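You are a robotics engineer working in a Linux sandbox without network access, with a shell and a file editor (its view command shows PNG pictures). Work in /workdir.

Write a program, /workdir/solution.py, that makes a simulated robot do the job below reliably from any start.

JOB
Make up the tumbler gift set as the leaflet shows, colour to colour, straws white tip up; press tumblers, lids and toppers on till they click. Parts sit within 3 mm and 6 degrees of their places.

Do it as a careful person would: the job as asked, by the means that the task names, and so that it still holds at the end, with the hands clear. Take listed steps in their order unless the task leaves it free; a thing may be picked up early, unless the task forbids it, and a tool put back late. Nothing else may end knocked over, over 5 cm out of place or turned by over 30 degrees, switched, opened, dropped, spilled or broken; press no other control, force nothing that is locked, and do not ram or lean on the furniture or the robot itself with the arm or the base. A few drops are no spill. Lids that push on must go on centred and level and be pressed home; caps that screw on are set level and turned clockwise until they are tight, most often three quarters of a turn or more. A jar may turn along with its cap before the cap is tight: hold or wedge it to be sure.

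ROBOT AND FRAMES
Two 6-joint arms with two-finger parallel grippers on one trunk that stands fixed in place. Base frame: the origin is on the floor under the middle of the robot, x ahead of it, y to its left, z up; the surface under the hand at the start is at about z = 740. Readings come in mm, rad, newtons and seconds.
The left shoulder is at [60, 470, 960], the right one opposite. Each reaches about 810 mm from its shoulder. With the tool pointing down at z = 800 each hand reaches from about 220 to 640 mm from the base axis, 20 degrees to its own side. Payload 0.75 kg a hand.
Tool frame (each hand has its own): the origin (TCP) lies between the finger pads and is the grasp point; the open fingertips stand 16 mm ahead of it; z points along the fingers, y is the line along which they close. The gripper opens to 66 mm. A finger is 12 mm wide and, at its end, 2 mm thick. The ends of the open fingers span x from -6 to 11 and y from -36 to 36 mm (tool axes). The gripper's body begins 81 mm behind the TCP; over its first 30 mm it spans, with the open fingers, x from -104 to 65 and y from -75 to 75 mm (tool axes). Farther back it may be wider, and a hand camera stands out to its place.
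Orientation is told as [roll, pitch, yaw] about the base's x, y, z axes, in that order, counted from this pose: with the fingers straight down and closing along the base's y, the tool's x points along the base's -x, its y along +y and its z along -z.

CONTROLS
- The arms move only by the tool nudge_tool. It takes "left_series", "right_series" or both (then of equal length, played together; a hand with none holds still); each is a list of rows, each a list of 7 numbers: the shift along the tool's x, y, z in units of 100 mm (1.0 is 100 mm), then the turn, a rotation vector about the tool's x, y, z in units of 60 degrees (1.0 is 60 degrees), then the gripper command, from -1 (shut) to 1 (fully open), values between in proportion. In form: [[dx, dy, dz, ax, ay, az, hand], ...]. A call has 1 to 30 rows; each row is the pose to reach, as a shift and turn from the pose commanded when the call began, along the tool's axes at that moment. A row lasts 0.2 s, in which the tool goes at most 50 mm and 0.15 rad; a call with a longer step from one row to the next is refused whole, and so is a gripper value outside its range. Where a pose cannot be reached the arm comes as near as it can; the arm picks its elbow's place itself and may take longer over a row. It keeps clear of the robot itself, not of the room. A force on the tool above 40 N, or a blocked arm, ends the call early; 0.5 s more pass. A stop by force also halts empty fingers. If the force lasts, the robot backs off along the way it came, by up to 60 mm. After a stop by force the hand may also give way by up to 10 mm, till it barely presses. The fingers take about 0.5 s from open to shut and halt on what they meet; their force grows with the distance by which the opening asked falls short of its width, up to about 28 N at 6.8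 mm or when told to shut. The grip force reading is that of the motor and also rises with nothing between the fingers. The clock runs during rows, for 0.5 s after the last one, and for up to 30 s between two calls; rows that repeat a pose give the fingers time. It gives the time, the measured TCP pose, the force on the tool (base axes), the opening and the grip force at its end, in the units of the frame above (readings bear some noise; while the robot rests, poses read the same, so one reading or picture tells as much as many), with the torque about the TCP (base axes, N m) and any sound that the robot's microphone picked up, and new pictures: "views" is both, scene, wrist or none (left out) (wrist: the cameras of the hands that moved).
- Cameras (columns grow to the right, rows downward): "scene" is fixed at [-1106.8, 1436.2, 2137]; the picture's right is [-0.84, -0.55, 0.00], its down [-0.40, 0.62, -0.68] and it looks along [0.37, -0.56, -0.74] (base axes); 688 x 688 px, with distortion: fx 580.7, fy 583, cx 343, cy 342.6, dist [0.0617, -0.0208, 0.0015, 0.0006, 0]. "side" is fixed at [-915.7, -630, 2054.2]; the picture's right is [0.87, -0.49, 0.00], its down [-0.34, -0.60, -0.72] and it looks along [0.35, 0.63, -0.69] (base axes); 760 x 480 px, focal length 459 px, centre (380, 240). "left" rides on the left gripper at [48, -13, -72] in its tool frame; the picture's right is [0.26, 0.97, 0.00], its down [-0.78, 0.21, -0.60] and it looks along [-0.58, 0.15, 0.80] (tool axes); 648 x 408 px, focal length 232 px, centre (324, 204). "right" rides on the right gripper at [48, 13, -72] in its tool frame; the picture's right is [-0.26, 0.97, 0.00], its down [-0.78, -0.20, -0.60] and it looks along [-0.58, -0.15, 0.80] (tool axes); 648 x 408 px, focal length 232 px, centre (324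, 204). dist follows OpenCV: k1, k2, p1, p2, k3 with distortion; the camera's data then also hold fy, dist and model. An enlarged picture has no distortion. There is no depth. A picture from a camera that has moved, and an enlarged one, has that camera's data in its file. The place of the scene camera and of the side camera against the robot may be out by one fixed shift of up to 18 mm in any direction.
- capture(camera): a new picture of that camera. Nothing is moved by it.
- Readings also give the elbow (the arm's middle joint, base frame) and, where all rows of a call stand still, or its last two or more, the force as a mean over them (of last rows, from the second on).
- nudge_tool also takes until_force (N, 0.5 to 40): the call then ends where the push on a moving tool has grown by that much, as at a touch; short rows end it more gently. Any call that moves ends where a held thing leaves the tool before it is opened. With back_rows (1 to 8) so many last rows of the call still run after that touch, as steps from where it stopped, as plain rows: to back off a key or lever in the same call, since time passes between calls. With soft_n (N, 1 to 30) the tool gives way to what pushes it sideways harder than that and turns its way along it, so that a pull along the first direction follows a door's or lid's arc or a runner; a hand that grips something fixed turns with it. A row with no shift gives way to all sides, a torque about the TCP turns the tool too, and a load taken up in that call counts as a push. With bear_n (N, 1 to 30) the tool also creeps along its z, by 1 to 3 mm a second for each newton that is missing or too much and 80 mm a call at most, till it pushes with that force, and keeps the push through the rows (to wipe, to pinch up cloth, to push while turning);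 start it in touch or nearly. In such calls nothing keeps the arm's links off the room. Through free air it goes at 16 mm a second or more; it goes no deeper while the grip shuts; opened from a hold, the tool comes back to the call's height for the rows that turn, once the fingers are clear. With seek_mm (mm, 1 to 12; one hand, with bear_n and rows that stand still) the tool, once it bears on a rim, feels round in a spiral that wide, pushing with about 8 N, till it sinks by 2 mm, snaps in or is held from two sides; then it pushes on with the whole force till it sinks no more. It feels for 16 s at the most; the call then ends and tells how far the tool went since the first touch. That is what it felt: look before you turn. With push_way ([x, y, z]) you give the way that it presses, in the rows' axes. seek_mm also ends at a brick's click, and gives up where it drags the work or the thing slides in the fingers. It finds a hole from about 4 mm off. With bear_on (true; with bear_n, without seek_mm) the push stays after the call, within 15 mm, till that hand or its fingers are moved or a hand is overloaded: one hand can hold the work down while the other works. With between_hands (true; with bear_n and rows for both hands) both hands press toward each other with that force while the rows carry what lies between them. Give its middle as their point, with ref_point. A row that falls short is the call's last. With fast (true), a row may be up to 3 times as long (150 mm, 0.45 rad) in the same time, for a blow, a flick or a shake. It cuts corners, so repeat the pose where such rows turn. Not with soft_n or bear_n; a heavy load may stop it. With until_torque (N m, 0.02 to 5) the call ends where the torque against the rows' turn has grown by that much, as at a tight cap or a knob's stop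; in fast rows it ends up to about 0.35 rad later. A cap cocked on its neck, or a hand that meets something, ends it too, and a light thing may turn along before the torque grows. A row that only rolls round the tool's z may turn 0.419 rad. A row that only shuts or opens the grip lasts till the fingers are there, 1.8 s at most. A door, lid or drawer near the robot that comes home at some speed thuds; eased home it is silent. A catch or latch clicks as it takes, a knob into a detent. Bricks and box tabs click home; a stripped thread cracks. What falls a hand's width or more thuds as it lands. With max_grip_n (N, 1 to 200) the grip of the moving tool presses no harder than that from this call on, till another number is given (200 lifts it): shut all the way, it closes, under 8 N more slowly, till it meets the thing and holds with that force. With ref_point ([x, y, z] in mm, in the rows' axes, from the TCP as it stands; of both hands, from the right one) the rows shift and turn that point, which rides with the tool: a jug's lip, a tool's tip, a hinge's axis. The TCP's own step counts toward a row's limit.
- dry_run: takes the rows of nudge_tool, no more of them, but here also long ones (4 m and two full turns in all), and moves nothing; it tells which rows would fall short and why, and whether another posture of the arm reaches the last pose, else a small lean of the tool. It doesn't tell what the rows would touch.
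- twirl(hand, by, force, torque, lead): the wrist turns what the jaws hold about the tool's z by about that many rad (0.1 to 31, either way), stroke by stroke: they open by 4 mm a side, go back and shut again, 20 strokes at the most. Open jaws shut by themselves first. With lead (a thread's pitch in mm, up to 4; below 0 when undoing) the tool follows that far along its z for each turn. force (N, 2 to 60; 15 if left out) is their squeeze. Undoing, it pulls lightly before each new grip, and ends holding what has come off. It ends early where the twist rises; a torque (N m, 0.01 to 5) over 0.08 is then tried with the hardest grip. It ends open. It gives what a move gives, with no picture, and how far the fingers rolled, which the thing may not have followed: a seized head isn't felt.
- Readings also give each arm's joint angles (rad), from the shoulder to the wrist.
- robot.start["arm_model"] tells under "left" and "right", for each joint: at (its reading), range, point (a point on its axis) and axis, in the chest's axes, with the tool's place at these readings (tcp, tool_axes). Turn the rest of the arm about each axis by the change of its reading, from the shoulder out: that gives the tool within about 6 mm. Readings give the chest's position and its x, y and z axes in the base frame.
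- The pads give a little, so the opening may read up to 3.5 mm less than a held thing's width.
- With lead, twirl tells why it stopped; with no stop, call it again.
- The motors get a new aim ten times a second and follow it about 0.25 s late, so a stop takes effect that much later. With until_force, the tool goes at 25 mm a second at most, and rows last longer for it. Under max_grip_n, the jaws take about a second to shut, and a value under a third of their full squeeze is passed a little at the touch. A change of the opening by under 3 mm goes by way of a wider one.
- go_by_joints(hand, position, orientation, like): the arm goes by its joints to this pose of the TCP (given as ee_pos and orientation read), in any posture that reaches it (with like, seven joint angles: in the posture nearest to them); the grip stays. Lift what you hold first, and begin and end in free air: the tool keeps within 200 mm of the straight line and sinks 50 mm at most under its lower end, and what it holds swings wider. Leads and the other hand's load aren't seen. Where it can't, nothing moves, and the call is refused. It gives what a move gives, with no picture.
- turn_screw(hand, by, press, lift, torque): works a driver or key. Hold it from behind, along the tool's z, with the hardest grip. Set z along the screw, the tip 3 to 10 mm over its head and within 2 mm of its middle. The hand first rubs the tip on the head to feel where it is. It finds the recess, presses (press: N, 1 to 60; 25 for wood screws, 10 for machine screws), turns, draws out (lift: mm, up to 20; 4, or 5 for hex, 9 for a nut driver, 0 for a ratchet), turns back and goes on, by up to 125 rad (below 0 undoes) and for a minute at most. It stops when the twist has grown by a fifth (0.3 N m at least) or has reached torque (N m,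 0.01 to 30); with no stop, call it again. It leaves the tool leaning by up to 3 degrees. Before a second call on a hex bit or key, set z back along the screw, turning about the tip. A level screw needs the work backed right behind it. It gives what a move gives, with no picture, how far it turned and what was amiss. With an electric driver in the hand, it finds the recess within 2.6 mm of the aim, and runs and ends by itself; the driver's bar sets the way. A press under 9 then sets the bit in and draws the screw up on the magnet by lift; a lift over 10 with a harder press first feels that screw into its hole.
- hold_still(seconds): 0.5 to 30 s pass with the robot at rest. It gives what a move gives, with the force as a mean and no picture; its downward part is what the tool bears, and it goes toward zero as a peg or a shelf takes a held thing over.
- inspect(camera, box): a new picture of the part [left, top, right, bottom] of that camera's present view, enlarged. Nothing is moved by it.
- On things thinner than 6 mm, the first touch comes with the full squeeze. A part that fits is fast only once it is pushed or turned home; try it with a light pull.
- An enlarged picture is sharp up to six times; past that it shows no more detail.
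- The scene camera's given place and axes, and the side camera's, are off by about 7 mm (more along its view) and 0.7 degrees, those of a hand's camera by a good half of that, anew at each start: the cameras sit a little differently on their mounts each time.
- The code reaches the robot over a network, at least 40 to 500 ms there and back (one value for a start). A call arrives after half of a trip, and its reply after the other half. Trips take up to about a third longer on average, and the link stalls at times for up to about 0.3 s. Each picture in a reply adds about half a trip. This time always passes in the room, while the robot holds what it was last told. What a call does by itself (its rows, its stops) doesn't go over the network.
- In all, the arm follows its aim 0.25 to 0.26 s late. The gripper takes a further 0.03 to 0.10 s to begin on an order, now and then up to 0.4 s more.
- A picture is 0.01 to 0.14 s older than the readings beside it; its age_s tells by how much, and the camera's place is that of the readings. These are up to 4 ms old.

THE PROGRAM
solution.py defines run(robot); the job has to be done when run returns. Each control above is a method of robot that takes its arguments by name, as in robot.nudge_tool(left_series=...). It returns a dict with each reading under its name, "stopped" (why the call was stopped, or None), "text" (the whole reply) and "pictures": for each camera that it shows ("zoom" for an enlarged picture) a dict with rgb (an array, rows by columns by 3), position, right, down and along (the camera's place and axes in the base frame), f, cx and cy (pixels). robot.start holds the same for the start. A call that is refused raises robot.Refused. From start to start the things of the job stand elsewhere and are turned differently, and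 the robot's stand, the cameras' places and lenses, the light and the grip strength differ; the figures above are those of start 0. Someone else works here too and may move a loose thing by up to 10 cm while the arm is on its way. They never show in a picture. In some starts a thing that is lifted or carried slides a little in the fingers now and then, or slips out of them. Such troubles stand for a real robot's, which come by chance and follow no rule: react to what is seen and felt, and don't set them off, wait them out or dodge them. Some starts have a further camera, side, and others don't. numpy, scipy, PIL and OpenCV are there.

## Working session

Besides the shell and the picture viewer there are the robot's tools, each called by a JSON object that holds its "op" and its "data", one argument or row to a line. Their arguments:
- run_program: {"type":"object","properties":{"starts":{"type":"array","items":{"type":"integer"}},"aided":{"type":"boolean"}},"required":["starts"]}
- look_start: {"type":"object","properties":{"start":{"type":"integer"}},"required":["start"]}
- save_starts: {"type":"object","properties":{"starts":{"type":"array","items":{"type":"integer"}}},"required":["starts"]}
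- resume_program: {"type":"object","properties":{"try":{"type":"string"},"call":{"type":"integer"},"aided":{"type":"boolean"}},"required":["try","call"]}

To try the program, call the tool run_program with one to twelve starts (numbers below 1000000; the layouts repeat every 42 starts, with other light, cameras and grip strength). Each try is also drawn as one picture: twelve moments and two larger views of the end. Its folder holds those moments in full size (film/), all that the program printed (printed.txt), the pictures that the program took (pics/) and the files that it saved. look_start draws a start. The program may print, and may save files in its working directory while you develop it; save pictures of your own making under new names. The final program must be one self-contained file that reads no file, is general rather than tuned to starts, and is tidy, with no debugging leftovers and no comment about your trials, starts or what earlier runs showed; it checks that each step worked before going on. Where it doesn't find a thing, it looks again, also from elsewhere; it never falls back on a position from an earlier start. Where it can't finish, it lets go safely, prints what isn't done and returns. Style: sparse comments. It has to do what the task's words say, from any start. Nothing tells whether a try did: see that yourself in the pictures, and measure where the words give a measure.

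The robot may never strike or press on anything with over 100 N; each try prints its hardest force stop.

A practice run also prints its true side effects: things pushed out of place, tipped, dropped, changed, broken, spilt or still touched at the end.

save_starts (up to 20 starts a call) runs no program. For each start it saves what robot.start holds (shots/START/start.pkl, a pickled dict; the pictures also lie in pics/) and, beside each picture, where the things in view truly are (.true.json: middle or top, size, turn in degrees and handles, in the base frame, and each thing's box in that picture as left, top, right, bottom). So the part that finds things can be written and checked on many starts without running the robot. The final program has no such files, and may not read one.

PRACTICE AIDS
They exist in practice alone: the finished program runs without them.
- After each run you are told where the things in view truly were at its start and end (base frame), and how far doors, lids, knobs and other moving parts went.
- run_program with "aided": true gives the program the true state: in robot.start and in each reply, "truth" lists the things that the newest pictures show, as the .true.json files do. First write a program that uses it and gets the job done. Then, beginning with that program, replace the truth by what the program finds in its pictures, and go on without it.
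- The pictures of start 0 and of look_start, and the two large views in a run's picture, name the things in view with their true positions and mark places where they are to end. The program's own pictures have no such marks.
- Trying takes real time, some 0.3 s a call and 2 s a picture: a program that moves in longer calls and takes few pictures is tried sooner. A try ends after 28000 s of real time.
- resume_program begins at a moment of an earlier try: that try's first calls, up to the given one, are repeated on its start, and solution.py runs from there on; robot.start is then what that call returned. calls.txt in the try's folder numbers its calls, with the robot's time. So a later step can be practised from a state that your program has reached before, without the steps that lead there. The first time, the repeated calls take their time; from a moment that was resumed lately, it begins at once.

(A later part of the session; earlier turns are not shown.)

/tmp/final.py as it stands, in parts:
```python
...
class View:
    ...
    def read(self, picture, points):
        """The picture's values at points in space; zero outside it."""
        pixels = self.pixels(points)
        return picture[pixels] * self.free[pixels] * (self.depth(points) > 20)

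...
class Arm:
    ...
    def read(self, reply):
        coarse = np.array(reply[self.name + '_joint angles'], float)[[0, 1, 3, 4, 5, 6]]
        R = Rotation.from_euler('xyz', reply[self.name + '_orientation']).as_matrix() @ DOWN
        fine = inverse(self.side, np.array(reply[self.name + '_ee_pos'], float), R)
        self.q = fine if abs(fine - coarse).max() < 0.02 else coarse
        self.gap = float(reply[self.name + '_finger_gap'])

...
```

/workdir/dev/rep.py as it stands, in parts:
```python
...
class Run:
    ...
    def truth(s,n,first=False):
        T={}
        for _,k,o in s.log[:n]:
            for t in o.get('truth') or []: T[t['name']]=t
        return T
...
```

```bash
cd /workdir && wc -l dev/src/*; cat dev/src/8_job.py
```

```text
   192 dev/src/1_kin.py
   594 dev/src/2_vision.py
   257 dev/src/3_find.py
   196 dev/src/4_motion.py
   221 dev/src/5_pilot.py
   206 dev/src/6_scout.py
   292 dev/src/7_plan.py
   526 dev/src/8_job.py
  2484 total


# ---------------------------------------------------------------- handling a part


class Astray(Mishap):
    def __init__(self, thing):
        super().__init__(f'the {thing} is not where it was')
        self.thing = thing


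def about(point, reach):
    return [point + [x, y, 0] for x, y in ((reach, 0), (-reach, 0), (0, reach), (0, -reach))]


class Handler(Planner):
    """Takes, passes on, puts on and lets go of parts, checking each move by eye."""

    def span(self, thing, low, high, margin):
        ends = [self.world.point(thing, z) for z in (max(low, 0), min(high, thing.height))]
        across = self.world.pose(thing)[1][:, :2].T * (thing.radius + margin)
        return [end + way * side for end in ends for side in across for way in (1, -1)]

    def servo(self, arm, goal, tolerance, tries=3):
        """Correct the hand until the readings put the grasp point at the goal."""
        for _ in range(tries):
            point, R = goal()
            miss = self.grip_pose(arm)[0] - point
            DBG.note('  servo', miss)  #D
            if norm(miss * [1, 1, 0.5]) < tolerance:
                break
            self.line(arm, point, R)

    def take(self, hold, thing):
        """Close in on a part, watching it, and grip it."""
        world, arm, handling = self.world, hold.arm, HANDLING[thing.kind]
        standing = world.stands(thing)
        way = -hold.R[:, 2] if thing.holder else unit(UP - hold.R[:, 1] * hold.R[2, 1])
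        tips = (finger_points(handling.berth) - GRIP) @ hold.R.T + world.point(thing, hold.height)
        off = np.clip((world.solid(thing) @ way).max() - (tips @ way).min() + 5, 15, 70)

        def goal(distance):
            point, axis, jaws = world.point(thing, hold.height), world.pose(thing)[1][:, 2], hold.R[:, 1]
            skew = axis @ jaws * (not hold.skew)
            R = swing(jaws, unit(jaws - axis * skew * (abs(skew) > 3 * DEG))) @ hold.R
            floor = 0 if thing.holder else world.solid(thing)[:, 2].min()
            return point + UP * rise(point, R, handling.berth, floor) + distance * way, R

        def sight(spread, lean):
            if not thing.holder:
                world.loosen(thing, [spread, spread, 0.2 * spread, lean, lean, 1.5 * lean], hold.height)
            subjects = self.span(thing, (hold.height - 50) * standing, thing.height, 8 + 2 * spread)
            if not matches(self.look(arm, [thing], subjects)[thing]):
                raise Astray(thing)

        thing.tried.append(hold)
        arm.jaws = handling.berth
        self.travel(arm, self.reading_for(arm, *goal(off + 28)))
        sight(3.0, 3.0 if thing.kind in ('lid', 'topper') else 0.7)
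        self.retreats[arm] = goal(off + 20)[0]
        self.line(arm, *goal(off))
        sight(0.7, 0.3)
        self.servo(arm, lambda: goal(off), (handling.berth - handling.width) / 4.5)
        self.line(arm, *goal(0), step=7)
        sight(0.7, 0.3)
        self.servo(arm, lambda: goal(0), 1.6, 2)
        self.driver.grip(arm, 0, 5)
        DBG.note('  gap', arm.gap, DBG.force(arm))  #D
        if not -5 < arm.gap - handling.width < 3:
            raise Mishap(f'the jaws missed the {thing}')
        at, axes = world.tool(arm)
        point, R = axes.T @ (world.point(thing, hold.height) - at), axes.T @ world.pose(thing)[1]
        R = swing(R[:, 2], unit(R[:, 2] * [1, 0, 1])) @ R
        spread = np.array([1.2, 0.5, 1.2, 1.2, 2.5, 1.2]) * (1 + abs(hold.skew) / (12 * DEG))
        world.put(thing, point * [1, 0, 1] - R[:, 2] * hold.height, R, spread, arm, hold.height)
        arm.payload = handling.mass
        thing.tried.pop()

    def check_hold(self, thing):
        if thing.holder.gap < HANDLING[thing.kind].width - 5:
            raise Mishap(f'the {thing} has slipped out')

    def pick(self, hold, thing):
        arm = hold.arm
        lift = 48 if thing.kind == 'straw' and self.world.stands(thing) else 28
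        self.park(self.other(arm))
        self.take(hold, thing)
        self.driver.clicked = False
        point, R = self.grip_pose(arm)
        self.retreats[arm] = point + UP * lift
        self.line(arm, point + UP * lift, R, free=False)
        self.check_hold(thing)
        self.look(arm, [thing])

    def over(self, thing, foot, yaw):
        """The grasp point and tool axes that stand the held part upright on `foot`."""
        grip = self.grip_of(thing)
        R = attitude(yaw, grip.tilt[0], grip.roll[0])
        return foot + R @ (GRIP - self.world.local(thing)[0]), R

    def release(self, thing):
        arm, (p, R) = thing.holder, self.world.pose(thing)
        self.driver.grip(arm, HANDLING[thing.kind].width + 16)
        self.world.put(thing, p, R, [1.5, 1.5, 2.0, 1.0, 1.0, 0])
        arm.payload = 0.0
        point, axes = self.grip_pose(arm)
        self.retreats[arm] = np.r_[point[:2], self.world.solid(thing)[:, 2].max() + 32]
        self.regain(arm)
        self.line(arm, self.retreats[arm], axes, free=False)

    def set_down(self, thing, spot):
        world, arm = self.world, thing.holder
        yaw = YAWS[self.ground_costs(arm, thing, self.grip_of(thing), spot).argmin()]
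        self.park(self.other(arm))
        self.travel(arm, self.reading_for(arm, *self.over(thing, spot + 36 * UP, yaw)))
        self.check_hold(thing)
        world.slacken(thing, 1.0)
        self.look(arm, [thing])
        self.retreats[arm] = self.grip_pose(arm)[0]
        self.line(arm, *self.over(thing, spot - 2 * UP, yaw), step=6, free=False)
        self.release(thing)
        world.put(thing, np.r_[world.pose(thing)[0][:2], spot[2]], np.eye(3), [2, 2, 2, 1, 1, 0])
        if not matches(self.look(arm, [thing])[thing]):
            raise Astray(thing)

    def put_aside(self, thing):
        """Let go of a part that cannot go on now: stand it on free ground, or else lower it as it is held."""
        arm, grip, here = thing.holder, self.grip_of(thing), self.world.pose(thing)[0]
        spots = self.free_spots(thing, lambda spots: norm(spots - (here + shoulder(arm.side)) / 2) / 100, 6)
        if thing.kind != 'straw' and np.isfinite(grip_cost(thing, grip)):
            for spot in spots:
                if np.isfinite(self.ground_costs(arm, thing, grip, spot).min()):
                    return self.set_down(thing, spot)
        R = attitude(YAWS, wrapped(grip.tilt[0], 90 * DEG))
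        for spot in spots:
            point = spot + UP * (5 - ((self.hull(arm) - GRIP) @ R[0, 2]).min())
            costs = self.awkwardness(arm, point + 10 * UP, R, arm.gap, (0, 30 * UP), [thing])
            if np.isfinite(costs.min()):
                self.travel(arm, self.reading_for(arm, point + 40 * UP, R[costs.argmin()]))
                self.line(arm, point, R[costs.argmin()], step=6, free=False)
                break
        self.release(thing)
        self.world.forget(thing)

    def hand_over(self, thing, meeting, hold):
        giver, handling = thing.holder, HANDLING[thing.kind]
        self.park(hold.arm)
        self.travel(giver, self.reading_for(giver, *meeting))
        self.check_hold(thing)
        self.world.slacken(thing, 1.6)
        self.look(giver, [thing])
        self.take(hold, thing)
        del self.retreats[hold.arm]
        point, R = self.grip_pose(giver)
        self.retreats[giver] = point - 70 * R[:, 2]
        giver.payload = 0.0
        self.driver.grip(giver, handling.berth + 6)
        self.line(giver, self.retreats[giver], R, free=False)
        self.check_hold(thing)
        self.look(hold.arm, [thing])

    def observe(self, thing, avoid):
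        """Bring the free arm's camera to where it best sees how the held part stands over its base."""
        observer, base, point = self.other(thing.holder), self.base_of(thing), self.mouth(thing) + 8 * UP
        heading = self.world.doubt(thing, base, point)[1]
        slope = (38 if thing.kind in ('boot', 'tumbler') else 28) * DEG
        q = self.vantage(observer, point, sideways(heading, slope, avoid), (thing, base))
        DBG.note(f'  observe doubt {self.world.doubt(thing, base, point)[0]:.1f} at {heading / DEG:.0f}')  #D
        if q is not None:
            avoid.append(bearing(point - self.world.camera(observer, q)[0]))
            if abs(q - observer.q).max() > 0.05:
                self.travel(observer, q)

    def watchers(self, arm):
        return [each for each in (arm, self.other(arm)) if each not in self.parked]

    def sight(self, thing):
        """See the held part and its base with both cameras; tell whether all that was seen fitted."""
        base, mouth = self.base_of(thing), self.mouth(thing)
        self.check_hold(thing)
        subjects = self.span(thing, 0, 50 if thing.kind == 'straw' else thing.height, 6)
        subjects += about(mouth, max(thing.radius, base.radius) + 8) + about(mouth - 35 * UP, 8)
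        fits = [self.look(arm, [base, thing], subjects) for arm in self.watchers(thing.holder)]
        for each in (base, thing):
            seen = [fit[each] for fit in fits if fit[each].seen >= 15]
            if seen and not any(map(matches, seen)):
                raise Astray(each)
        return all(map(matches, fits[-1].values()))

    def unsettle(self, thing, spread):
        """What a part goes onto may have shifted a little."""
        below = [self.parts[kind, thing.colour] for kind in KINDS[:KINDS.index(thing.kind)]]
        self.world.jostle(below or [self.stand], spread)
        self.world.loosen(self.base_of(thing), np.array([0.3, 0.3, 0.1, 0.15, 0.15, 0.3]) * spread)
        if thing.kind == 'topper':
            self.world.loosen(below[-1], [0, 0, 0, spread, spread, 0], 120)

    def insert(self, thing):
        """Line the held part up over its base with both cameras, and put it on."""
        world, arm, handling, base = self.world, thing.holder, HANDLING[thing.kind], self.base_of(thing)
        yaw = YAWS[self.seat_costs(arm, thing, self.grip_of(thing)).argmin()]

        def goal(lift):
            return self.over(thing, self.mouth(thing) + UP * lift, yaw)

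        def line_up():
            self.bound_for = {arm: [self.reading_for(arm, *goal(-share * handling.entry)) for share in (0.5, 1)]}
            try:
                for _ in range(3):
                    self.observe(thing, thing.vantages)
                    if self.sight(thing) and world.doubt(thing, base, self.mouth(thing))[0] < 0.85:
                        break
            finally:
                self.bound_for = {}

        self.park(self.other(arm))
        self.travel(arm, self.reading_for(arm, *goal(26)))
        self.retreats[arm] = goal(26)[0]
        self.check_hold(thing)
        for attempt in range(3):
            world.slacken(thing, 1 + thing.counts['mishaps'] / 2)
            self.unsettle(thing, 0.8)
            if attempt:
                self.line(arm, *goal(16), step=7, free=False)
            self.look(arm, [base, thing])
            if attempt != 1:
                line_up()
            self.line(arm, *goal(9), step=7)
            self.sight(thing)
            self.line(arm, *goal(3.5), step=5)
            self.servo(arm, lambda: goal(3.5), 1.1, 4)
            DBG.state(self, thing, 'above')  #D
            point, R = goal(-5.5)
            self.line(arm, point, R, step=4, free=False)
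            DBG.state(self, thing, 'in')  #D
            if self.driver.clicked or self.grip_pose(arm)[0][2] - point[2] < 3.2:
                return self.send_home(thing, yaw)
        raise Mishap(f'the {thing} does not go in')

    def send_home(self, thing, yaw):
        """Lower a part that has entered, press it until it clicks, and let go of it centred."""
        arm, handling = thing.holder, HANDLING[thing.kind]
        if not self.driver.clicked:
            point, R = self.over(thing, self.seat(thing) - 1.5 * UP, yaw)
            self.line(arm, point, R, step=5 if handling.entry < 50 else 12, free=False)
            DBG.state(self, thing, 'down')  #D
        if handling.press and not self.driver.clicked:
            thing.counts['pushes'] += 1
            self.driver.push(arm, handling.press * np.array([0.6, 1, 1.5]))
            DBG.state(self, thing, 'pressed')  #D
        if handling.press:
            self.ease_off(thing, yaw)
        self.leave(thing)

    def leave(self, thing):
        """Let go of a part that is on its base, and see how it sits."""
        arm, handling = thing.holder, HANDLING[thing.kind]
        self.release(thing)
        self.unsettle(thing, 0.8)
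        self.settle(thing, 2.0, 2.5)
        subjects = self.span(thing, handling.entry, thing.height, 10) + about(self.mouth(thing) - 30 * UP, 10)
        fits = [self.look(each, [self.base_of(thing), thing], subjects)[thing] for each in self.watchers(arm)]
        DBG.state(self, thing, 'left')  #D
        if not any(map(matches, fits)):
            raise Astray(thing)

    def ease_off(self, thing, yaw):
        """Stop pressing. A straw has play in its lid, so its topper is led a little past the middle."""
        arm, sway = thing.holder, self.sway(thing)
        point, R = self.over(thing, self.centre(thing) - sway * 1.3 / max(norm(sway), 2.6), yaw)
        point[2] = self.grip_pose(arm)[0][2] + 0.3
        self.line(arm, point, R, free=False)
        if thing.kind == 'topper':
            self.servo(arm, lambda: (point, R), 0.9, 2)

    def plumb(self, thing, sway):
        """A straw leans when its foot is off to the other side: lift it by its topper and stand it upright."""
        arm, centre, middle = thing.holder, self.centre(thing), self.world.point(thing, thing.height / 2)
        foot = centre - unit(sway) * min(2.6 * (norm(sway) - 1), 7) - UP * HANDLING[thing.kind].seat
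        (point, R), turn = self.grip_pose(arm), swing(middle - foot, UP)
        point, R = np.r_[centre[:2], middle[2]] + turn @ (point - middle), turn @ R
        self.line(arm, point + 4 * UP, R, step=3, free=False)
        self.servo(arm, lambda: (point + 4 * UP, R), 1.2, 2)
        self.line(arm, point, R, step=3, free=False)
        DBG.note('  plumbed', self.grip_pose(arm)[0] - point, rotvec(self.grip_pose(arm)[1] @ R.T) / DEG, 'turn', rotvec(turn) / DEG)  #D
        self.leave(thing)

    def reseat(self, thing):
        """Take hold of a part that is on its base but not right, and put that right."""
        grips, sway, fast = grips_on(thing), self.sway(thing), self.driver.clicked
        costs = {arm: self.seat_costs(arm, thing, grips) + grip_cost(thing, grips)[:, None] for arm in self.arms}
        arm = min(self.arms, key=lambda arm: costs[arm].min())
        i, k = np.unravel_index(costs[arm].argmin(), costs[arm].shape)
        thing.counts['reseats'] += 1
        self.park(self.other(arm))
        self.take(Hold(arm, grips.height[i], attitude(YAWS[k], grips.tilt[i])), thing)
        if fast:
            self.plumb(thing, sway)
        else:
            self.send_home(thing, YAWS[k])

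    def centre(self, thing):
        """The part's seat; a topper sways with its straw, so it belongs over the lid's hole and the ring."""
        seat = self.seat(thing)
        if thing.kind == 'topper':
            hole, ring = (self.mouth(self.parts[kind, thing.colour]) for kind in ('straw', 'boot'))
            seat[:2] = (hole + np.clip(0.3 * (ring - hole), -0.5, 0.5))[:2]
        return seat

    def sway(self, thing):
        """How far a topper is beside its place."""
        off = self.world.point(thing, thing.height / 2) - self.centre(thing)
        return off * [1, 1, 0] * (thing.kind == 'topper')

    def settle(self, thing, slack, lean):
        entry = HANDLING[thing.kind].entry
        self.world.tie(thing, self.base_of(thing), self.seat(thing), [slack, slack, slack, lean, lean, 0], entry)


# ---------------------------------------------------------------- the job


class Job(Handler):
    """Works through the parts in the leaflet's order, taking stock after every mishap."""

    def __init__(self, robot):
        super().__init__(robot)
        self.upset = self.suspect = False

    def misfit(self, thing):
        """How far a part is beside and above its seat, and how far it leans."""
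        p, R = self.world.pose(thing)
        high = p[2] - self.seat(thing)[2]
        off = p + R[:, 2] * max(HANDLING[thing.kind].entry - high, 0) - self.mouth(thing)
        return norm(off[:2]), high, np.arccos(np.clip(R[2, 2], -1, 1)) / DEG

    def entered(self, thing):
        aside, high, lean = self.misfit(thing)
        if self.driver.clicked:
            return aside < 15 and abs(high) < 15 and lean < 30
        return aside < 3.5 and -5 < high < HANDLING[thing.kind].entry - 2 and lean < 12

    def is_home(self, thing):
        aside, high, lean = self.misfit(thing)
        DBG.note(f'home? {thing} aside {aside:.1f} high {high:.1f} lean {lean:.1f}', self.driver.clicked, self.world.point(thing, thing.height / 2) - self.centre(thing))  #D
        if self.driver.clicked:
            return norm(self.sway(thing)) < (1.5, 1.8, 2.1, 2.4, 2.6, np.inf)[min(thing.counts['reseats'], 5)]
        if HANDLING[thing.kind].press:
            return thing.counts['pushes'] > 1 and aside < 2 and high < 1.2 and lean < 3
        return aside < 2.5 and high < 2.8 and (lean < 4.5 or thing.kind == 'straw')

    def locate(self, thing):
        """Find a part again: on its base if it was last there, else on the bench."""
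        middle = self.seat(thing) + UP * thing.height / 2
        if thing.last is not None and norm((thing.last - middle)[:2]) < 25:
            top = middle + UP * max(thing.height / 2 - 40, 0)
            views = self.circle(top, 230, surround(top, thing.radius + 45))
            self.unsettle(thing, 1.5)
            self.revisit(views, 4)
            self.adopt(thing, views, [(1, middle + lift * UP, UP) for lift in (0, 8)])
            DBG.located(self, thing)  #D
        if thing.p is None:
            self.search(thing)

    def step(self, thing):
        """Take a part one step nearer to its place."""
        if thing.p is None:
            return self.locate(thing)
        if not thing.holder and self.entered(thing):
            if self.is_home(thing):
                return self.accept(thing)
            if self.driver.clicked or thing.kind == 'straw' or thing.counts['pushes'] < 2 and thing.kind != 'boot':
                return self.reseat(thing)
        if thing.holder and thing.counts['setbacks'] > (4 if thing.kind == 'straw' else 2):
            return self.put_aside(thing)
        plan = self.plan(thing)
        DBG.plan(self, thing, plan)  #D
        if not thing.holder:
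            self.pick(plan.hold, thing)
        elif plan.taker:
            thing.counts['regrips'] += 1
            self.hand_over(thing, plan.meeting, plan.taker)
        elif plan.spot is not None:
            thing.counts['regrips'] += 1
            self.set_down(thing, plan.spot)
        else:
            self.insert(thing)

    def accept(self, thing):
        if thing.kind not in ('straw', 'topper'):
            self.settle(thing, 0.6 if thing.kind == 'boot' else 0.3, 0.3)
        thing.seated = True

    def review(self):
        """Look the stand and all that is on it over from several sides, and give up what is not there."""
        world, stand = self.world, self.stand
        seated = [thing for thing in self.parts.values() if thing.seated]
        points = np.vstack([world.solid(thing) for thing in [stand] + seated])
        views = self.circle((points.min(0) + points.max(0)) / 2, 340, points)

        def verdict(thing):
            fits = []
            for view in views:
                world.drift(view.arm, view.q, 400)
                fits.append(world.fit(view, thing))
            DBG.note(f'  review {thing}', [f'{f.seen} {f.share:.2f} {f.surprise:.0f}' for f in fits])  #D
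            return 'there' if any(map(matches, fits)) else 'gone' if any(fit.seen >= 15 for fit in fits) else 'hidden'

        world.jostle([stand] + seated, 2.0)
        verdicts = {thing: verdict(thing) for thing in [stand] + seated}
        if verdicts[stand] == 'gone' and 'there' not in verdicts.values():
            return self.follow_stand(seated)
        for thing in seated:
            if not (thing.kind == 'boot' or self.base_of(thing).seated) or verdicts[thing] == 'gone':
                print(f'the {thing} is not seen in its place')
                world.forget(thing)

    def follow_stand(self, seated):
        """Find the stand anew, and what was on it with it."""
        tops = max([TABLE + 30] + [self.world.solid(thing)[:, 2].max() for thing in seated])
        before = self.stand.p, self.stand.R
        for thing in [self.stand] + seated:
            self.world.forget(thing)
        try:
            self.search(self.stand, tops)
        finally:
            if self.stand.p is None:
                self.stand.p, self.stand.R = before
            for thing in seated:
                self.settle(thing, 1.0, 1.0)
                thing.seated = True

    def take_stock(self):
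        """After a mishap: open the hands that hold nothing loose, and draw them back."""
        for arm in sorted(self.arms, key=lambda arm: self.held(arm) is not None):
            thing = self.held(arm)
            if thing and arm.gap < HANDLING[thing.kind].width - 5:
                DBG.note(f'dropped {thing}', self.world.pose(thing)[0])  #D
                self.world.forget(thing)
                arm.payload = 0.0
            elif thing and thing.clicked:
                self.release(thing)
            if not self.held(arm) and arm.jaws < arm.gap + 3:
                self.driver.grip(arm, arm.gap + 16)
            self.regain(arm)
            if arm in self.retreats:
                self.line(arm, self.retreats.pop(arm), self.grip_pose(arm)[1], free=False)

    def next_part(self):
        for kind in KINDS:
            things = [thing for colour in COLOURS for thing in [self.parts[kind, colour]]
                      if not thing.seated and (kind == 'boot' or self.base_of(thing).seated)
                      and thing.counts['steps'] < 36 and thing.counts['mishaps'] < 9]
            if things:
                return max(things, key=lambda thing: (
                    thing.counts['steps'], min(norm(self.seat(thing) - shoulder(side)) for side in (-1, 1))))

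    def attempt(self, action, thing=None):
        """Run an action, after putting right what the last one left; tell whether it went through."""
        try:
            if self.upset:
                self.upset = False
                self.take_stock()
            for arm in self.arms:
                if self.held(arm) not in (None, thing):
                    self.put_aside(self.held(arm))
            if self.suspect:
                self.suspect = False
                self.review()
            else:
                action()
            return True
        except Exception as mishap:
            print(mishap)
            DBG.mishap(thing, mishap)  #D
            self.upset = True
            if isinstance(mishap, Astray) and not mishap.thing.holder:
                self.suspect = mishap.thing.seated or mishap.thing is self.stand
                if not self.suspect:
                    self.world.forget(mishap.thing)
            return False

    def bring_out(self, thing):
        if thing.p is None:
            self.locate(thing)
        if plan := self.way_out(thing):
            self.pick(plan.hold, thing)
            self.set_down(thing, plan.spot)

    def look_ahead(self):
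        """Fetch out the lids and toppers that the growing set would shut in."""
        for thing in self.parts.values():
            while thing.kind in ('lid', 'topper') and thing.counts['mishaps'] < 3 and not thing.counts['steps']:
                if self.attempt(lambda: self.bring_out(thing), thing):
                    break
                thing.counts['mishaps'] += 1

    def assemble(self):
        for _ in range(2):
            if self.stand.p is None:
                self.attempt(self.survey)
        for _ in range(2 * (self.stand.p is not None)):
            while thing := self.next_part():
                if thing.kind in ('boot', 'tumbler') and not thing.counts['steps']:
                    self.look_ahead()
                self.driver.clicked = thing.clicked
                thing.counts['steps'] += 1
                failed = not self.attempt(lambda: self.step(thing), thing)
                thing.counts['mishaps'] += failed
                thing.counts['setbacks'] = thing.counts['setbacks'] + 1 if failed else 0
                thing.clicked = self.driver.clicked
            if self.attempt(self.review) and not self.next_part():
                break

    def withdraw(self):
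        """Put down whatever is still held, and take both hands clear."""
        for arm in self.arms * 3:
            self.attempt(lambda: self.park(arm))


def run(robot):
    job = Job(robot)
    job.assemble()
    job.withdraw()
    missing = [str(thing) for thing in job.parts.values() if not thing.seated]
    print(f'Not done; not in place: {", ".join(missing)}.' if missing else 'The gift set is made up.')
```

```bash
cd /workdir && cat dev/rep.py | head -60; ls runs/019_start25/pics | sed -n 1,5p; ls runs/019_start25/pics | grep -E '^(16[6-9]|17[0-9]|18[0-6])'; sed -n 186,200p runs/019_start25/notes.txt | cut -c1-220
```

```text
exec(open('/workdir/dev/lib.py').read())
from PIL import Image
class A: pass
class Run:
    def __init__(s,name):
        s.dir=(glob.glob('/workdir/runs/'+name.replace('_','_start')) or glob.glob(f'/workdir/runs/{name}*'))[0]; s.D=pickle.load(open(s.dir+'/log.pkl','rb')); s.log=s.D['log']; s.looks=dict(s.D['looks'])
        files=[f for f in sorted(glob.glob(s.dir+'/pics/*.png'),key=lambda f:int(os.path.basename(f).split('_')[0])) if not os.path.basename(f).startswith('000') and not f.endswith(('scene.png','side.png'))]
        calls=[i+1 for i,(n,k,o) in enumerate(s.log) for c in o['pictures'] if c not in('scene','side')]
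        s.file=dict(zip(calls,files))
    def truth(s,n,first=False):
        T={}
        for _,k,o in s.log[:n]:
            for t in o.get('truth') or []: T[t['name']]=t
        return T
    def pic(s,n):
        p=dict(next(iter(s.log[n-1][2]['pictures'].values()))); p['rgb']=np.array(Image.open(s.file[n]).convert('RGB')); return p
    def at(s,n):
        d=pickle.loads(s.looks[n]); arms=[]
        for a in d['arms']:
            b=A(); b.__dict__.update(a); arms.append(b)
        w=World(arms)
        for kind,col,i,p,R,h,seated in d['things']:
            t=Thing(kind,col,i); t.p,t.R,t.holder,t.seated=p,R,None if h is None else arms[h],seated; w.things.append(t)
        for t,g in zip(w.things,d.get("last",[np.zeros(3)]*99)): t.last=g
        w.x,w.P=d['x'],d['P']
        return w,w.view(arms[d['arm']],s.pic(n)),[w.things[i] for i in d['want']]
if __name__=='__main__':
    r=Run(sys.argv[1]); ims=[]; raw='raw' in sys.argv; k=float(os.environ.get('K',1.2))
    for n in [int(a) for a in sys.argv[2:] if a.isdigit()] or sorted(r.looks):
        w,v,ts=r.at(n); print(n,[(str(t),w.fit(v,t)) for t in ts])
        im=draw(w,v,ts,k) if not raw else cv2.resize(np.clip(v.image,0,255).astype(np.uint8),None,fx=k,fy=k,interpolation=cv2.INTER_CUBIC)[::-1,::-1,::-1].copy()
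        im=cv2.resize(im,(int(648*k),int(408*k))); cv2.putText(im,str(n),(5,20),0,.7,(0,255,255),2); ims.append(im)
    sheet(ims,int(os.environ.get('C',2)))
000_left.json
000_left.png
000_right.json
000_right.png
000_scene.json
168_zoom.json
168_zoom.png
170_zoom.json
170_zoom.png
172_zoom.json
172_zoom.png
175_right.json
175_right.png
179_right.json
179_right.png
181_zoom.json
181_zoom.png
182_zoom.json
182_zoom.png
184_zoom.json
184_zoom.png
185_zoom.json
185_zoom.png
[186]   servo [-2.7 -0.6 -2.5]
[187]    TEXT None ['stops so far: 1, the hardest at 40 N']
[187]   servo [-0.9 -0.3 -0.4]
[188]    TEXT None ['stops so far: 1, the hardest at 40 N']
[188]   gap 22.5 ('F', [-6.8, -2.4, -0.4], 33.1)
[189]    TEXT None ['stops so far: 1, the hardest at 40 N']
[190]   look r f232 purple topper 34 0.91 0
[190]   held cost 8.0 tilt -0 h 15 [372. -84. 742.] None None
[190]   travel right lift 240 pull 0 spare 0 ends [ 4.2 29.4]
[191]    TEXT None ['stops so far: 1, the hardest at 40 N']
[192]    TEXT None ['stops so far: 1, the hardest at 40 N']
[194]    TEXT None ['stops so far: 1, the hardest at 40 N']
[195]   look r f232 purple topper 35 0.86 0
[196]    TEXT None ['stops so far: 1, the hardest at 40 N']
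[197]    TEXT None ['stops so far: 1, the hardest at 40 N']
```

```bash
cd /workdir && cat dev/src/7_plan.py
```

```text
# ---------------------------------------------------------------- choosing how to take hold

# seat: height of the part's underside on what takes it; entry: how far it goes into that;
# width: what the jaws meet; berth: their opening about it; press: the force that clicks it on;
# tips: how high the fingertips stay on a standing part; least: how high they must be to put it on;
# fallen: where along its axis a part that does not stand is gripped.
Handling = namedtuple('Handling', 'onto seat entry width berth press mass tips least fallen')
HANDLING = {
    'boot': Handling('stand', 22, 8, 60, 66, 0, 0.03, [14], 9, [13, 18]),
    'tumbler': Handling('boot', 4, 22, 53, 66, 16, 0.15, [104], 40, [45, 80]),
    'lid': Handling('tumbler', 122, 8, 54, 66, 16, 0.02, [10.8], 5.5, [13.2]),
    'straw': Handling('lid', -110, 128, 8, 30, 0, 0.0, [146, 106], 131, [152, 132, 112, 80, 45, 12]),
    'topper': Handling('straw', 155, 10, 23, 44, 12, 0.0, [11], 2, [16]),
}
TILTS = np.arange(-70, 70.1, 10) * DEG
ATTITUDES = Rotation.random(2500, random_state=0).as_matrix()

# A grip is the hand's tilt and roll against the part's axis, and the height of the grasp point on that axis.
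Grips = namedtuple('Grips', 'tilt roll height')
Hold = namedtuple('Hold', 'arm height R skew', defaults=(0.0,))
Plan = namedtuple('Plan', 'cost hold spot meeting taker', defaults=(None, None, None, None))


def overhang(tilt):
    """How far the fingertips reach below the grasp point."""
    return 4 * np.cos(tilt) + 5.5 * abs(np.sin(tilt))


def about_grip(points, R, height):
    """Points of a hand in the frame of the part that it holds."""
    return (points - GRIP) @ np.swapaxes(R, -1, -2) + UP * np.asarray(height)[..., None, None]


def grips_on(thing, standing=True):
    handling = HANDLING[thing.kind]
    choices = (TILTS, handling.tips) if standing else (YAWS, handling.fallen)
    tilt, height = (a.ravel() for a in np.meshgrid(*choices))
    height = height + standing * overhang(tilt)
    body = about_grip(block_points(1), attitude(0, tilt), height)
    beyond = abs(body[..., 2] - thing.height / 2) - thing.height / 2
    clear = np.maximum(norm(body[..., :2]) - thing.radius, beyond).min(1) > 12
    return Grips(tilt[clear], np.zeros(clear.sum()), height[clear])


def headings(grips):
    """Tool axes in the frame of the part, by grip and yaw."""
    return attitude(YAWS, grips.tilt[:, None], grips.roll[:, None])


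def grip_cost(thing, grips):
    """How ill each grip suits standing the part up and putting it on."""
    tilt = grips.tilt / DEG
    if thing.kind == 'straw':
        cost = np.where(tilt < 0, 2 + abs(tilt) / 25, ((tilt - 15) / 30) ** 2)
    else:
        cost = ((tilt - 10) / 22) ** 2
    high = grips.height - overhang(grips.tilt) >= HANDLING[thing.kind].least
    return np.where(high & (abs(tilt) < (76 if thing.kind == 'straw' else 66)), cost, np.inf)


def rise(point, R, gap, floor):
    """How far a grasp point must be raised for the fingertips to stay on top of the floor."""
    return np.maximum(floor - 0.7 - point[..., 2] - (R[..., 2, :] @ (finger_points(gap)[:20] - GRIP).T).min(-1), 0)


def repetition(thing, arm, R):
    """Cost of coming at a part as in a try that failed."""
    return sum(2.5 * ramp((R * hold.R).sum((-1, -2)), 2.4, 3) for hold in thing.tried if hold.arm is arm)


class Planner(Scout):
    """Picks the arm and its grip for each part, and a change of grip where one will not do."""

    def base_of(self, thing):
        return self.stand if thing.kind == 'boot' else self.parts[HANDLING[thing.kind].onto, thing.colour]

    def mouth(self, thing):
        """The middle of the opening or tip at which the part goes onto its base."""
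        base, handling = self.base_of(thing), HANDLING[thing.kind]
        p, R = self.world.pose(base)
        x = next(piece.x for piece in base.pieces if base is not self.stand or piece.paint == thing.colour)
        return p + R @ [x, 0, handling.seat + handling.entry]

    def seat(self, thing):
        """Where the middle of the part's underside belongs."""
        return self.mouth(thing) - UP * HANDLING[thing.kind].entry

    def grip_of(self, thing):
        x, y, z = self.world.local(thing)[1][:, 2]
        return Grips(*np.array([[np.arctan2(-x, -z)], [np.arcsin(y)], [self.world.grasped(thing)]]))

    def awkwardness(self, arm, points, R, gap, lifts, ignore):
        """Cost of each grasp point and attitude of the hand; inf where it cannot be taken."""
        cost = np.zeros(R.shape[:-2])
        for lift in lifts:
            q = self.world.joints(arm, points + lift - R @ GRIP, R)
            effort = strain(q)
            fit = np.isfinite(cost + effort)
            cost[~fit] = np.inf
            if not fit.any():
                break
            chain = self.world.chain(arm, q[fit])
            fingers, body, links = placed(chain, finger_points(gap)), placed(chain, arm.body), link_points(chain)
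            near = distances(fingers, self.blocks(ignore)).min(-1)
            rest = np.minimum(self.clearance(body, [t for t in ignore if not t.seated]).min(-1),
                              self.clearance(links).min(-1) - LINK_RADIUS)
            tight = (8 * ramp(near, 10, 1) ** 2 + 10 * ramp(rest, 22, 4) ** 2
                     + 4 * ramp(self.terrain.clearance(fingers).min(-1), 6, -12)
                     + 8 * ramp(self.terrain.clearance(body).min(-1), 25, -25))
            cost[fit] = np.where((near > 1) & (rest > 4), np.maximum(cost[fit], effort[fit] + tight), np.inf)
        return cost

    def ground_costs(self, arm, thing, grips, foot, axes=np.eye(3), floor=0.0, skew=0.0):
        """Costs, by grip and yaw, of holding a part that rests with these axes on `foot`."""
        berth = HANDLING[thing.kind].berth
        R = spin(2, skew) @ axes @ headings(grips)
        points = foot + axes[:, 2] * grips.height[:, None, None]
        raised, slant = rise(points, R, berth, floor), abs((axes @ spin(2, YAWS))[:, 2, 1])
        fit = (raised < 3) & (slant < 0.2)
        cost = np.where(fit, raised + 8 * slant + abs(skew) / (5 * DEG), np.inf)
        points = points + raised[..., None] * UP
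        cost[fit] += self.awkwardness(arm, points[fit], R[fit], berth, (0, 50 * UP), (thing,))
        return cost

    def seat_costs(self, arm, thing, grips):
        handling = HANDLING[thing.kind]
        ignore = (thing,) if thing.kind == 'boot' else (thing, self.base_of(thing))
        return self.awkwardness(arm, self.seat(thing) + UP * grips.height[:, None, None], headings(grips),
                                min(handling.width + 12, OPEN), (0, (handling.entry + 28) * UP), ignore)

    def choices(self, thing):
        """The grips to be had on a part as it lies or is held, and for each arm their costs and holds."""
        if thing.holder:
            grips = self.grip_of(thing)
            return grips, {arm: (np.array([0 if arm is thing.holder else np.inf]), [None]) for arm in self.arms}
        foot, R = self.world.pose(thing)
        standing = self.world.stands(thing)
        grips, axes, options = grips_on(thing, standing), np.eye(3) if standing else frame(R[:, 2]), {}
        foot = foot + (R[:, 2] - axes[:, 2]) * grips.height[0]
        # The closing jaws turn a small lying part square, so they may come askew to it.
        skews = np.array([0, -20, 20, -40, 40] if thing.radius < 15 and abs(axes[2, 2]) < 0.6 else [0]) * DEG
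        R = np.hstack([spin(2, skew) @ axes @ headings(grips) for skew in skews])
        floor = self.world.solid(thing)[:, 2].min()
        for arm in self.arms:
            costs = np.hstack([self.ground_costs(arm, thing, grips, foot, axes, floor, skew) for skew in skews])
            costs += repetition(thing, arm, R)
            options[arm] = costs.min(1), [Hold(arm, grips.height[i], R[i, k], skews[k // len(YAWS)])
                                          for i, k in enumerate(costs.argmin(1))]
        return grips, options

    def free_spots(self, thing, rating, count):
        """The best rated places where a part can stand on bare ground with room about it."""
        spots = Terrain.SPOTS.reshape(-1, 3)
        room = distances(spots, [block._replace(top=np.inf) for block in self.blocks([thing])]) - thing.radius
        bare = self.terrain.bare_around().ravel() - thing.radius
        cost = np.where((room > 14) & (bare > 7), rating(spots) + 3 * ramp(room, 60, 14) + ramp(bare, 25, 7), np.inf)
        found = []
        while len(found) < count and np.isfinite(cost.min()):
            found.append(spots[cost.argmin()])
            cost[norm(spots - found[-1]) < 45] = np.inf
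        return found

    @contextmanager
    def foresight(self, thing):
        """Imagine that the parts which go before this one are on the stand already."""
        world = self.world
        kinds = () if thing.counts['steps'] else KINDS[:KINDS.index(thing.kind)]
        earlier = {part: (part.p, part.R, part.holder) for part in self.parts.values()
                   if part.kind in kinds and not part.seated}
        x, P = world.x.copy(), world.P.copy()
        try:
            for part in earlier:
                world.put(part, self.seat(part), np.eye(3), [0] * 6)
            yield
        finally:
            world.x, world.P = x, P
            for part, state in earlier.items():
                part.p, part.R, part.holder = state

    def onward(self, thing):
        """For each arm, the cost of putting a part on with each grip that it offers standing."""
        grips = grips_on(thing)
        return {arm: self.seat_costs(arm, thing, grips).min(1) + grip_cost(thing, grips) for arm in self.arms}

    def way_out(self, thing):
        """A plan that moves a part ahead of its turn, if the growing set would shut it in."""
        with self.foresight(thing):
            grips, options = self.choices(thing)
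            later = min((costs + grip_cost(thing, grips)).min() for costs, _ in options.values())
            onward = self.onward(thing)
        plans = self.relays(thing, *self.choices(thing), onward) if later > 7 else []
        DBG.note(f'  later {thing} {later:.1f}', np.array([plan.cost for plan in plans]))  #D
        return min((plan for plan in plans if plan.cost < later - 1), key=lambda plan: plan.cost, default=None)

    def plan(self, thing):
        grips, options = self.choices(thing)
        plans = []
        for arm, (costs, holds) in options.items():
            total = costs + self.seat_costs(arm, thing, grips).min(1) + grip_cost(thing, grips)
            plans.append(Plan(total.min(), holds[total.argmin()]))
        for detours, beyond in ((self.relays, 8), (self.handovers, 8 if thing.kind == 'straw' else 22)):
            if min(plan.cost for plan in plans) > beyond + 4 * thing.counts['regrips']:
                plans += [plan._replace(cost=plan.cost + 4 * thing.counts['regrips'])
                          for plan in detours(thing, grips, options, self.onward(thing))]
        best = min(plans, key=lambda plan: plan.cost)
        if not np.isfinite(best.cost):
            raise Mishap(f'the {thing} is out of reach')
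        return best

    def relays(self, thing, grips, options, onward):
        """Plans that stand the part on the bench on the way and take it anew."""
        if thing.kind == 'straw':
            return []
        leaning = grip_cost(thing, grips)
        first = min(self.arms, key=lambda arm: (options[arm][0] + leaning).min())
        second = min(self.arms, key=lambda arm: onward[arm].min())
        costs, holds = options[first]

        def stretch(spots):
            reaches = [norm((spots - shoulder(arm.side))[:, :2]) for arm in (first, second)]
            return sum(np.maximum(reach - 530, 0) ** 2 for reach in reaches) / 3000

        plans = []
        for spot in self.free_spots(thing, stretch, 8 * np.isfinite(costs + leaning).any()):
            out = costs + leaning + self.ground_costs(first, thing, grips, spot).min(1)
            with self.foresight(thing):
                on = (onward[second] + self.ground_costs(second, thing, grips_on(thing), spot).min(1)).min()
            plans.append(Plan(2 + max(out.min(), on) + 0.4 * min(out.min(), on), holds[out.argmin()], spot))
        return plans

    def handovers(self, thing, grips, options, onward):
        """Plans that pass the part from hand to hand in the air."""
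        plans, fresh = [], grips_on(thing)
        for giver, (costs, holds) in options.items():
            taker, again = self.other(giver), grip_cost(thing, fresh)
            if thing.kind == 'straw' and np.isfinite(costs).any():
                again = np.array([(self.crowding(taker, thing, Grips(*grip), fresh).min(1) + onward[giver]).min()
                                  for grip in zip(*fresh)])
            later = np.minimum(onward[taker], 14 + again)
            given = {i: Grips(*np.array(grips)[:, i]) for i in np.argsort(costs)[:60] if costs[i] < np.inf}
            pairs = {i: self.crowding(giver, thing, grip, fresh) + later[:, None] for i, grip in given.items()}
            meetings = self.meetings(giver, thing) if given else None
            for i in sorted(given, key=lambda i: 0.5 * costs[i] + pairs[i].min())[:16]:
                plan = self.meet(giver, thing, given[i], fresh, pairs[i], *meetings)
                plans.append(plan._replace(cost=2 + 0.5 * costs[i] + plan.cost, hold=holds[i]))
        return plans

    def meetings(self, giver, thing):
        """Costs, grasp points and attitudes with which an arm can hold a part out to the other."""
        spots = np.array(list(itertools.product((300, 380, 460), (-70, 0, 70), (850, 930, 1030))), float)
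        room = np.minimum(self.clearance(spots, [thing]), self.terrain.clearance(spots))
        cost = np.where(room > 55, (spots[:, 2] - 850) / 120, np.inf)[:, None]
        cost = cost + 0.6 * strain(inverse(giver.side, spots[:, None] - ATTITUDES @ GRIP, ATTITUDES))
        spot, turn = np.nonzero(cost < 5)
        keep = np.random.default_rng(0).permutation(len(spot))[:1500]
        spots, R = spots[spot[keep]], ATTITUDES[turn[keep]]
        cost = self.awkwardness(giver, spots, R, HANDLING[thing.kind].berth, (0, -80 * R[..., 2]), [thing])
        cost = 0.6 * cost + (spots[:, 2] - 850) / 120
        return cost[cost < 6], spots[cost < 6], R[cost < 6]

    def crowding(self, giver, thing, given, fresh):
        """Cost of a second hand on a held part, by its grip and its yaw about the part."""
        fingers, taker = finger_points(HANDLING[thing.kind].berth), self.other(giver)
        trees = [cKDTree(about_grip(points, attitude(0, given.tilt, given.roll), given.height))
                 for points in (fingers, giver.body)]
        R, spare = headings(fresh), np.inf
        for points, margins in ((fingers, (8, 20)), (taker.body, (20, 26))):
            points = about_grip(points, R, fresh.height[:, None])
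            for tree, margin in zip(trees, margins):
                spare = np.minimum(spare, tree.query(points, distance_upper_bound=margin + 12)[0].min(-1) - margin)
        return np.where(spare > 0, 4 * ramp(spare, 12, 0), np.inf)

    def meet(self, giver, thing, given, fresh, pairs, costs, spots, R):
        """The best meeting of the hands for one grip of the giver."""
        taker, berth = self.other(giver), HANDLING[thing.kind].berth
        grip, yaw = np.unravel_index(np.argsort(pairs, axis=None)[:min(np.isfinite(pairs).sum(), 40)], pairs.shape)
        if not len(grip) or not len(costs):
            return Plan(np.inf)
        axes = (R @ attitude(0, given.tilt, given.roll).T)[:, None]
        points = spots[:, None] + axes[..., 2] * (fresh.height[grip] - given.height)[:, None]
        taking = axes @ attitude(YAWS[yaw], fresh.tilt[grip])
        ends = spots[:, None] + axes[..., 2] * (np.linspace(0, thing.height, 5) - given.height)[:, None]
        costs = costs + 10 * ramp(self.clearance(ends, [thing]).min(1) - thing.radius, 30, 0)
        costs = costs[:, None] + pairs[grip, yaw] + repetition(thing, taker, taking)
        rough = costs + 0.6 * strain(inverse(taker.side, points - taking @ GRIP, taking))
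        best = np.unravel_index(np.argsort(rough, axis=None)[:60], rough.shape)
        total = costs[best] + 0.6 * self.awkwardness(taker, points[best], taking[best], berth,
                                                     (0, -80 * taking[best][..., 2]), [thing])
        i, k = (index[total.argmin()] for index in best)
        return Plan(total.min(), meeting=(spots[i], R[i]), taker=Hold(taker, fresh.height[grip[k]], taking[i, k]))
```

```bash
cd /workdir && export OMP_NUM_THREADS=1 OPENBLAS_NUM_THREADS=1; python3 dev/rep.py 019_25 169 171 182 184 && python3 - <<'E'
import sys; sys.argv=['x']
exec(open('/workdir/dev/rep.py').read().split("if __name__")[0])
r=Run('019_25')
np.set_printoptions(precision=1,suppress=True,linewidth=200)
for n in range(166,182):
    name,k,o=r.log[n-1]
    print(n,name,o.get('right_ee_pos'),o.get('right_orientation'),o.get('right_wrist_force'),o.get('right_joint angles'), len(k.get('right_series',[])))
T=r.truth(175)
for k,t in T.items(): print(k,{a:b for a,b in t.items() if a not in('name','box')})
E
```

```text
169 [('purple topper', Fit(seen=86, share=np.float64(0.8837209302325582), surprise=np.float64(0.10371019106083977)))]
171 [('purple topper', Fit(seen=85, share=np.float64(0.9058823529411765), surprise=np.float64(0.5781590347138924)))]
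182 [('purple topper', Fit(seen=93, share=np.float64(0.946236559139785), surprise=np.float64(2.0042986233963886)))]
184 [('purple topper', Fit(seen=71, share=np.float64(0.8169014084507042), surprise=np.float64(0.660897077762569)))]
166 inspect None None None None 0
167 nudge_tool [589.1, 18.3, 982.3] [-0.129, -1.028, 1.037] [-4.8, -3.1, -1.5] [0.702, 0.784, 0.0, 0.939, 0.394, 0.422, -0.538] 0
168 nudge_tool [614.9, -280.5, 823.6] [-0.03, -0.178, -0.276] [13.6, 5.2, 1.1] [0.374, 0.901, 0.0, 0.937, -0.141, 1.182, 0.696] 28
169 inspect None None None None 0
170 nudge_tool [622.1, -277.8, 824.8] [0.004, -0.222, -0.279] [-5.9, -2.8, 16.0] [0.374, 0.887, 0.0, 0.967, -0.147, 1.115, 0.703] 8
171 inspect None None None None 0
172 nudge_tool [625.3, -276.0, 825.0] [0.007, -0.225, -0.276] [7.7, 3.7, 17.3] [0.374, 0.897, 0.0, 0.946, -0.143, 1.119, 0.7] 9
173 nudge_tool [624.3, -276.1, 824.9] [0.009, -0.225, -0.279] [-3.4, -1.1, 17.4] [0.374, 0.894, 0.0, 0.953, -0.145, 1.115, 0.703] 9
174 nudge_tool [623.8, -276.9, 824.9] [0.002, -0.225, -0.274] [-1.7, -1.2, 18.2] [0.375, 0.894, 0.0, 0.955, -0.148, 1.119, 0.7] 9
175 nudge_tool [631.2, -275.0, 826.8] [0.023, -0.254, -0.283] [-8.1, -3.1, 0.7] [0.374, 0.895, 0.0, 0.948, -0.154, 1.086, 0.71] 15
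176 nudge_tool [631.7, -274.2, 826.8] [0.028, -0.256, -0.284] [6.2, 2.2, 2.3] [0.374, 0.895, 0.0, 0.948, -0.15, 1.082, 0.71] 0
177 go_by_joints [631.7, -274.2, 826.8] [0.028, -0.256, -0.284] [6.1, 1.6, 2.1] [0.374, 0.895, 0.0, 0.949, -0.15, 1.08, 0.71] 0
178 nudge_tool [631.6, -274.9, 826.9] [0.024, -0.256, -0.283] [0.2, 0.4, 0.1] [0.374, 0.895, 0.0, 0.949, -0.152, 1.084, 0.71] 3
179 go_by_joints [630.2, -275.3, 826.7] [0.023, -0.251, -0.285] [4.8, 1.1, -1.9] [0.374, 0.895, 0.0, 0.949, -0.152, 1.089, 0.71] 0
180 nudge_tool [617.0, -279.2, 828.0] [0.045, -0.278, -0.286] [4.4, 1.4, 8.4] [0.375, 0.81, 0.0, 1.115, -0.161, 0.976, 0.728] 7
181 nudge_tool [613.8, -281.6, 821.6] [-0.019, 0.003, -0.274] [7.3, 2.9, 1.1] [0.333, 1.051, 0.0, 0.641, -0.014, 1.464, 0.607] 7
```

View /workdir/pics/m.png

```text
The path /workdir/pics/m.png does not exist. Please provide a valid path.
```

```bash
cd /workdir && grep -n "def sheet" -A12 dev/lib.py; ls -la dev/pics/m.png pics 2>&1 | head; cat runs/019_start25/printed.txt | tail -30 | cut -c1-250
```

```text
26:def sheet(ims,cols=2,out='/workdir/pics/m.png'):
27-    ims=ims+[np.zeros_like(ims[0])]*(-len(ims)%cols)
28-    cv2.imwrite(out,np.vstack([np.hstack(ims[i:i+cols]) for i in range(0,len(ims),cols)]))
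ls: cannot access 'dev/pics/m.png': No such file or directory
pics:
total 8252
drwxr-xr-x 2 agent agent    4096 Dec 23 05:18 .
drwxr-xr-x 7 agent agent    4096 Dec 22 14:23 ..
-rw-r--r-- 1 agent agent 3725093 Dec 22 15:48 a.png
-rw-r--r-- 1 agent agent 2635996 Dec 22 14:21 b.png
-rw-r--r-- 1 agent agent 2076610 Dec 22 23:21 m1.png
the right arm was stopped: stopped in row 15 (right hand): the force on the tool passed its limit at 40 N (the readings are from after the stop); the commanded pose is now the measured one
sways [[2.1, 0.4], [1.8, 0.3], [1.5, 1.7], [2.8, 1.0], [2.7, 0.7], [2.6, 0.4], [2.0, 0.3], [2.3, 0.4], [2.5, 0.3], [2.5, 1.9, 0.3]]
calls 514 wall 1592 sim 846.0
```

View /workdir/pics/m.png

```text
The path /workdir/pics/m.png does not exist. Please provide a valid path.
```

```bash
cd /workdir && export OMP_NUM_THREADS=1 OPENBLAS_NUM_THREADS=1; python3 dev/rep.py 019_25 169 171 182 184 >/dev/null; ls -la pics; df -h /workdir /tmp; du -sh runs
```

```text
total 9768
drwxr-xr-x 2 agent agent    4096 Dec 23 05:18 .
drwxr-xr-x 7 agent agent    4096 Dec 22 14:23 ..
-rw-r--r-- 1 agent agent 3725093 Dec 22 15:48 a.png
-rw-r--r-- 1 agent agent 2635996 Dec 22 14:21 b.png
-rw-r--r-- 1 agent agent 1550501 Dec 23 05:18 m.png
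-rw-r--r-- 1 agent agent 2076610 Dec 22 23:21 m1.png
Filesystem      Size  Used Avail Use% Mounted on
/dev/vda        252G   11G   71G  13% /
/dev/vda        252G   11G   71G  13% /
8.4G	runs
```

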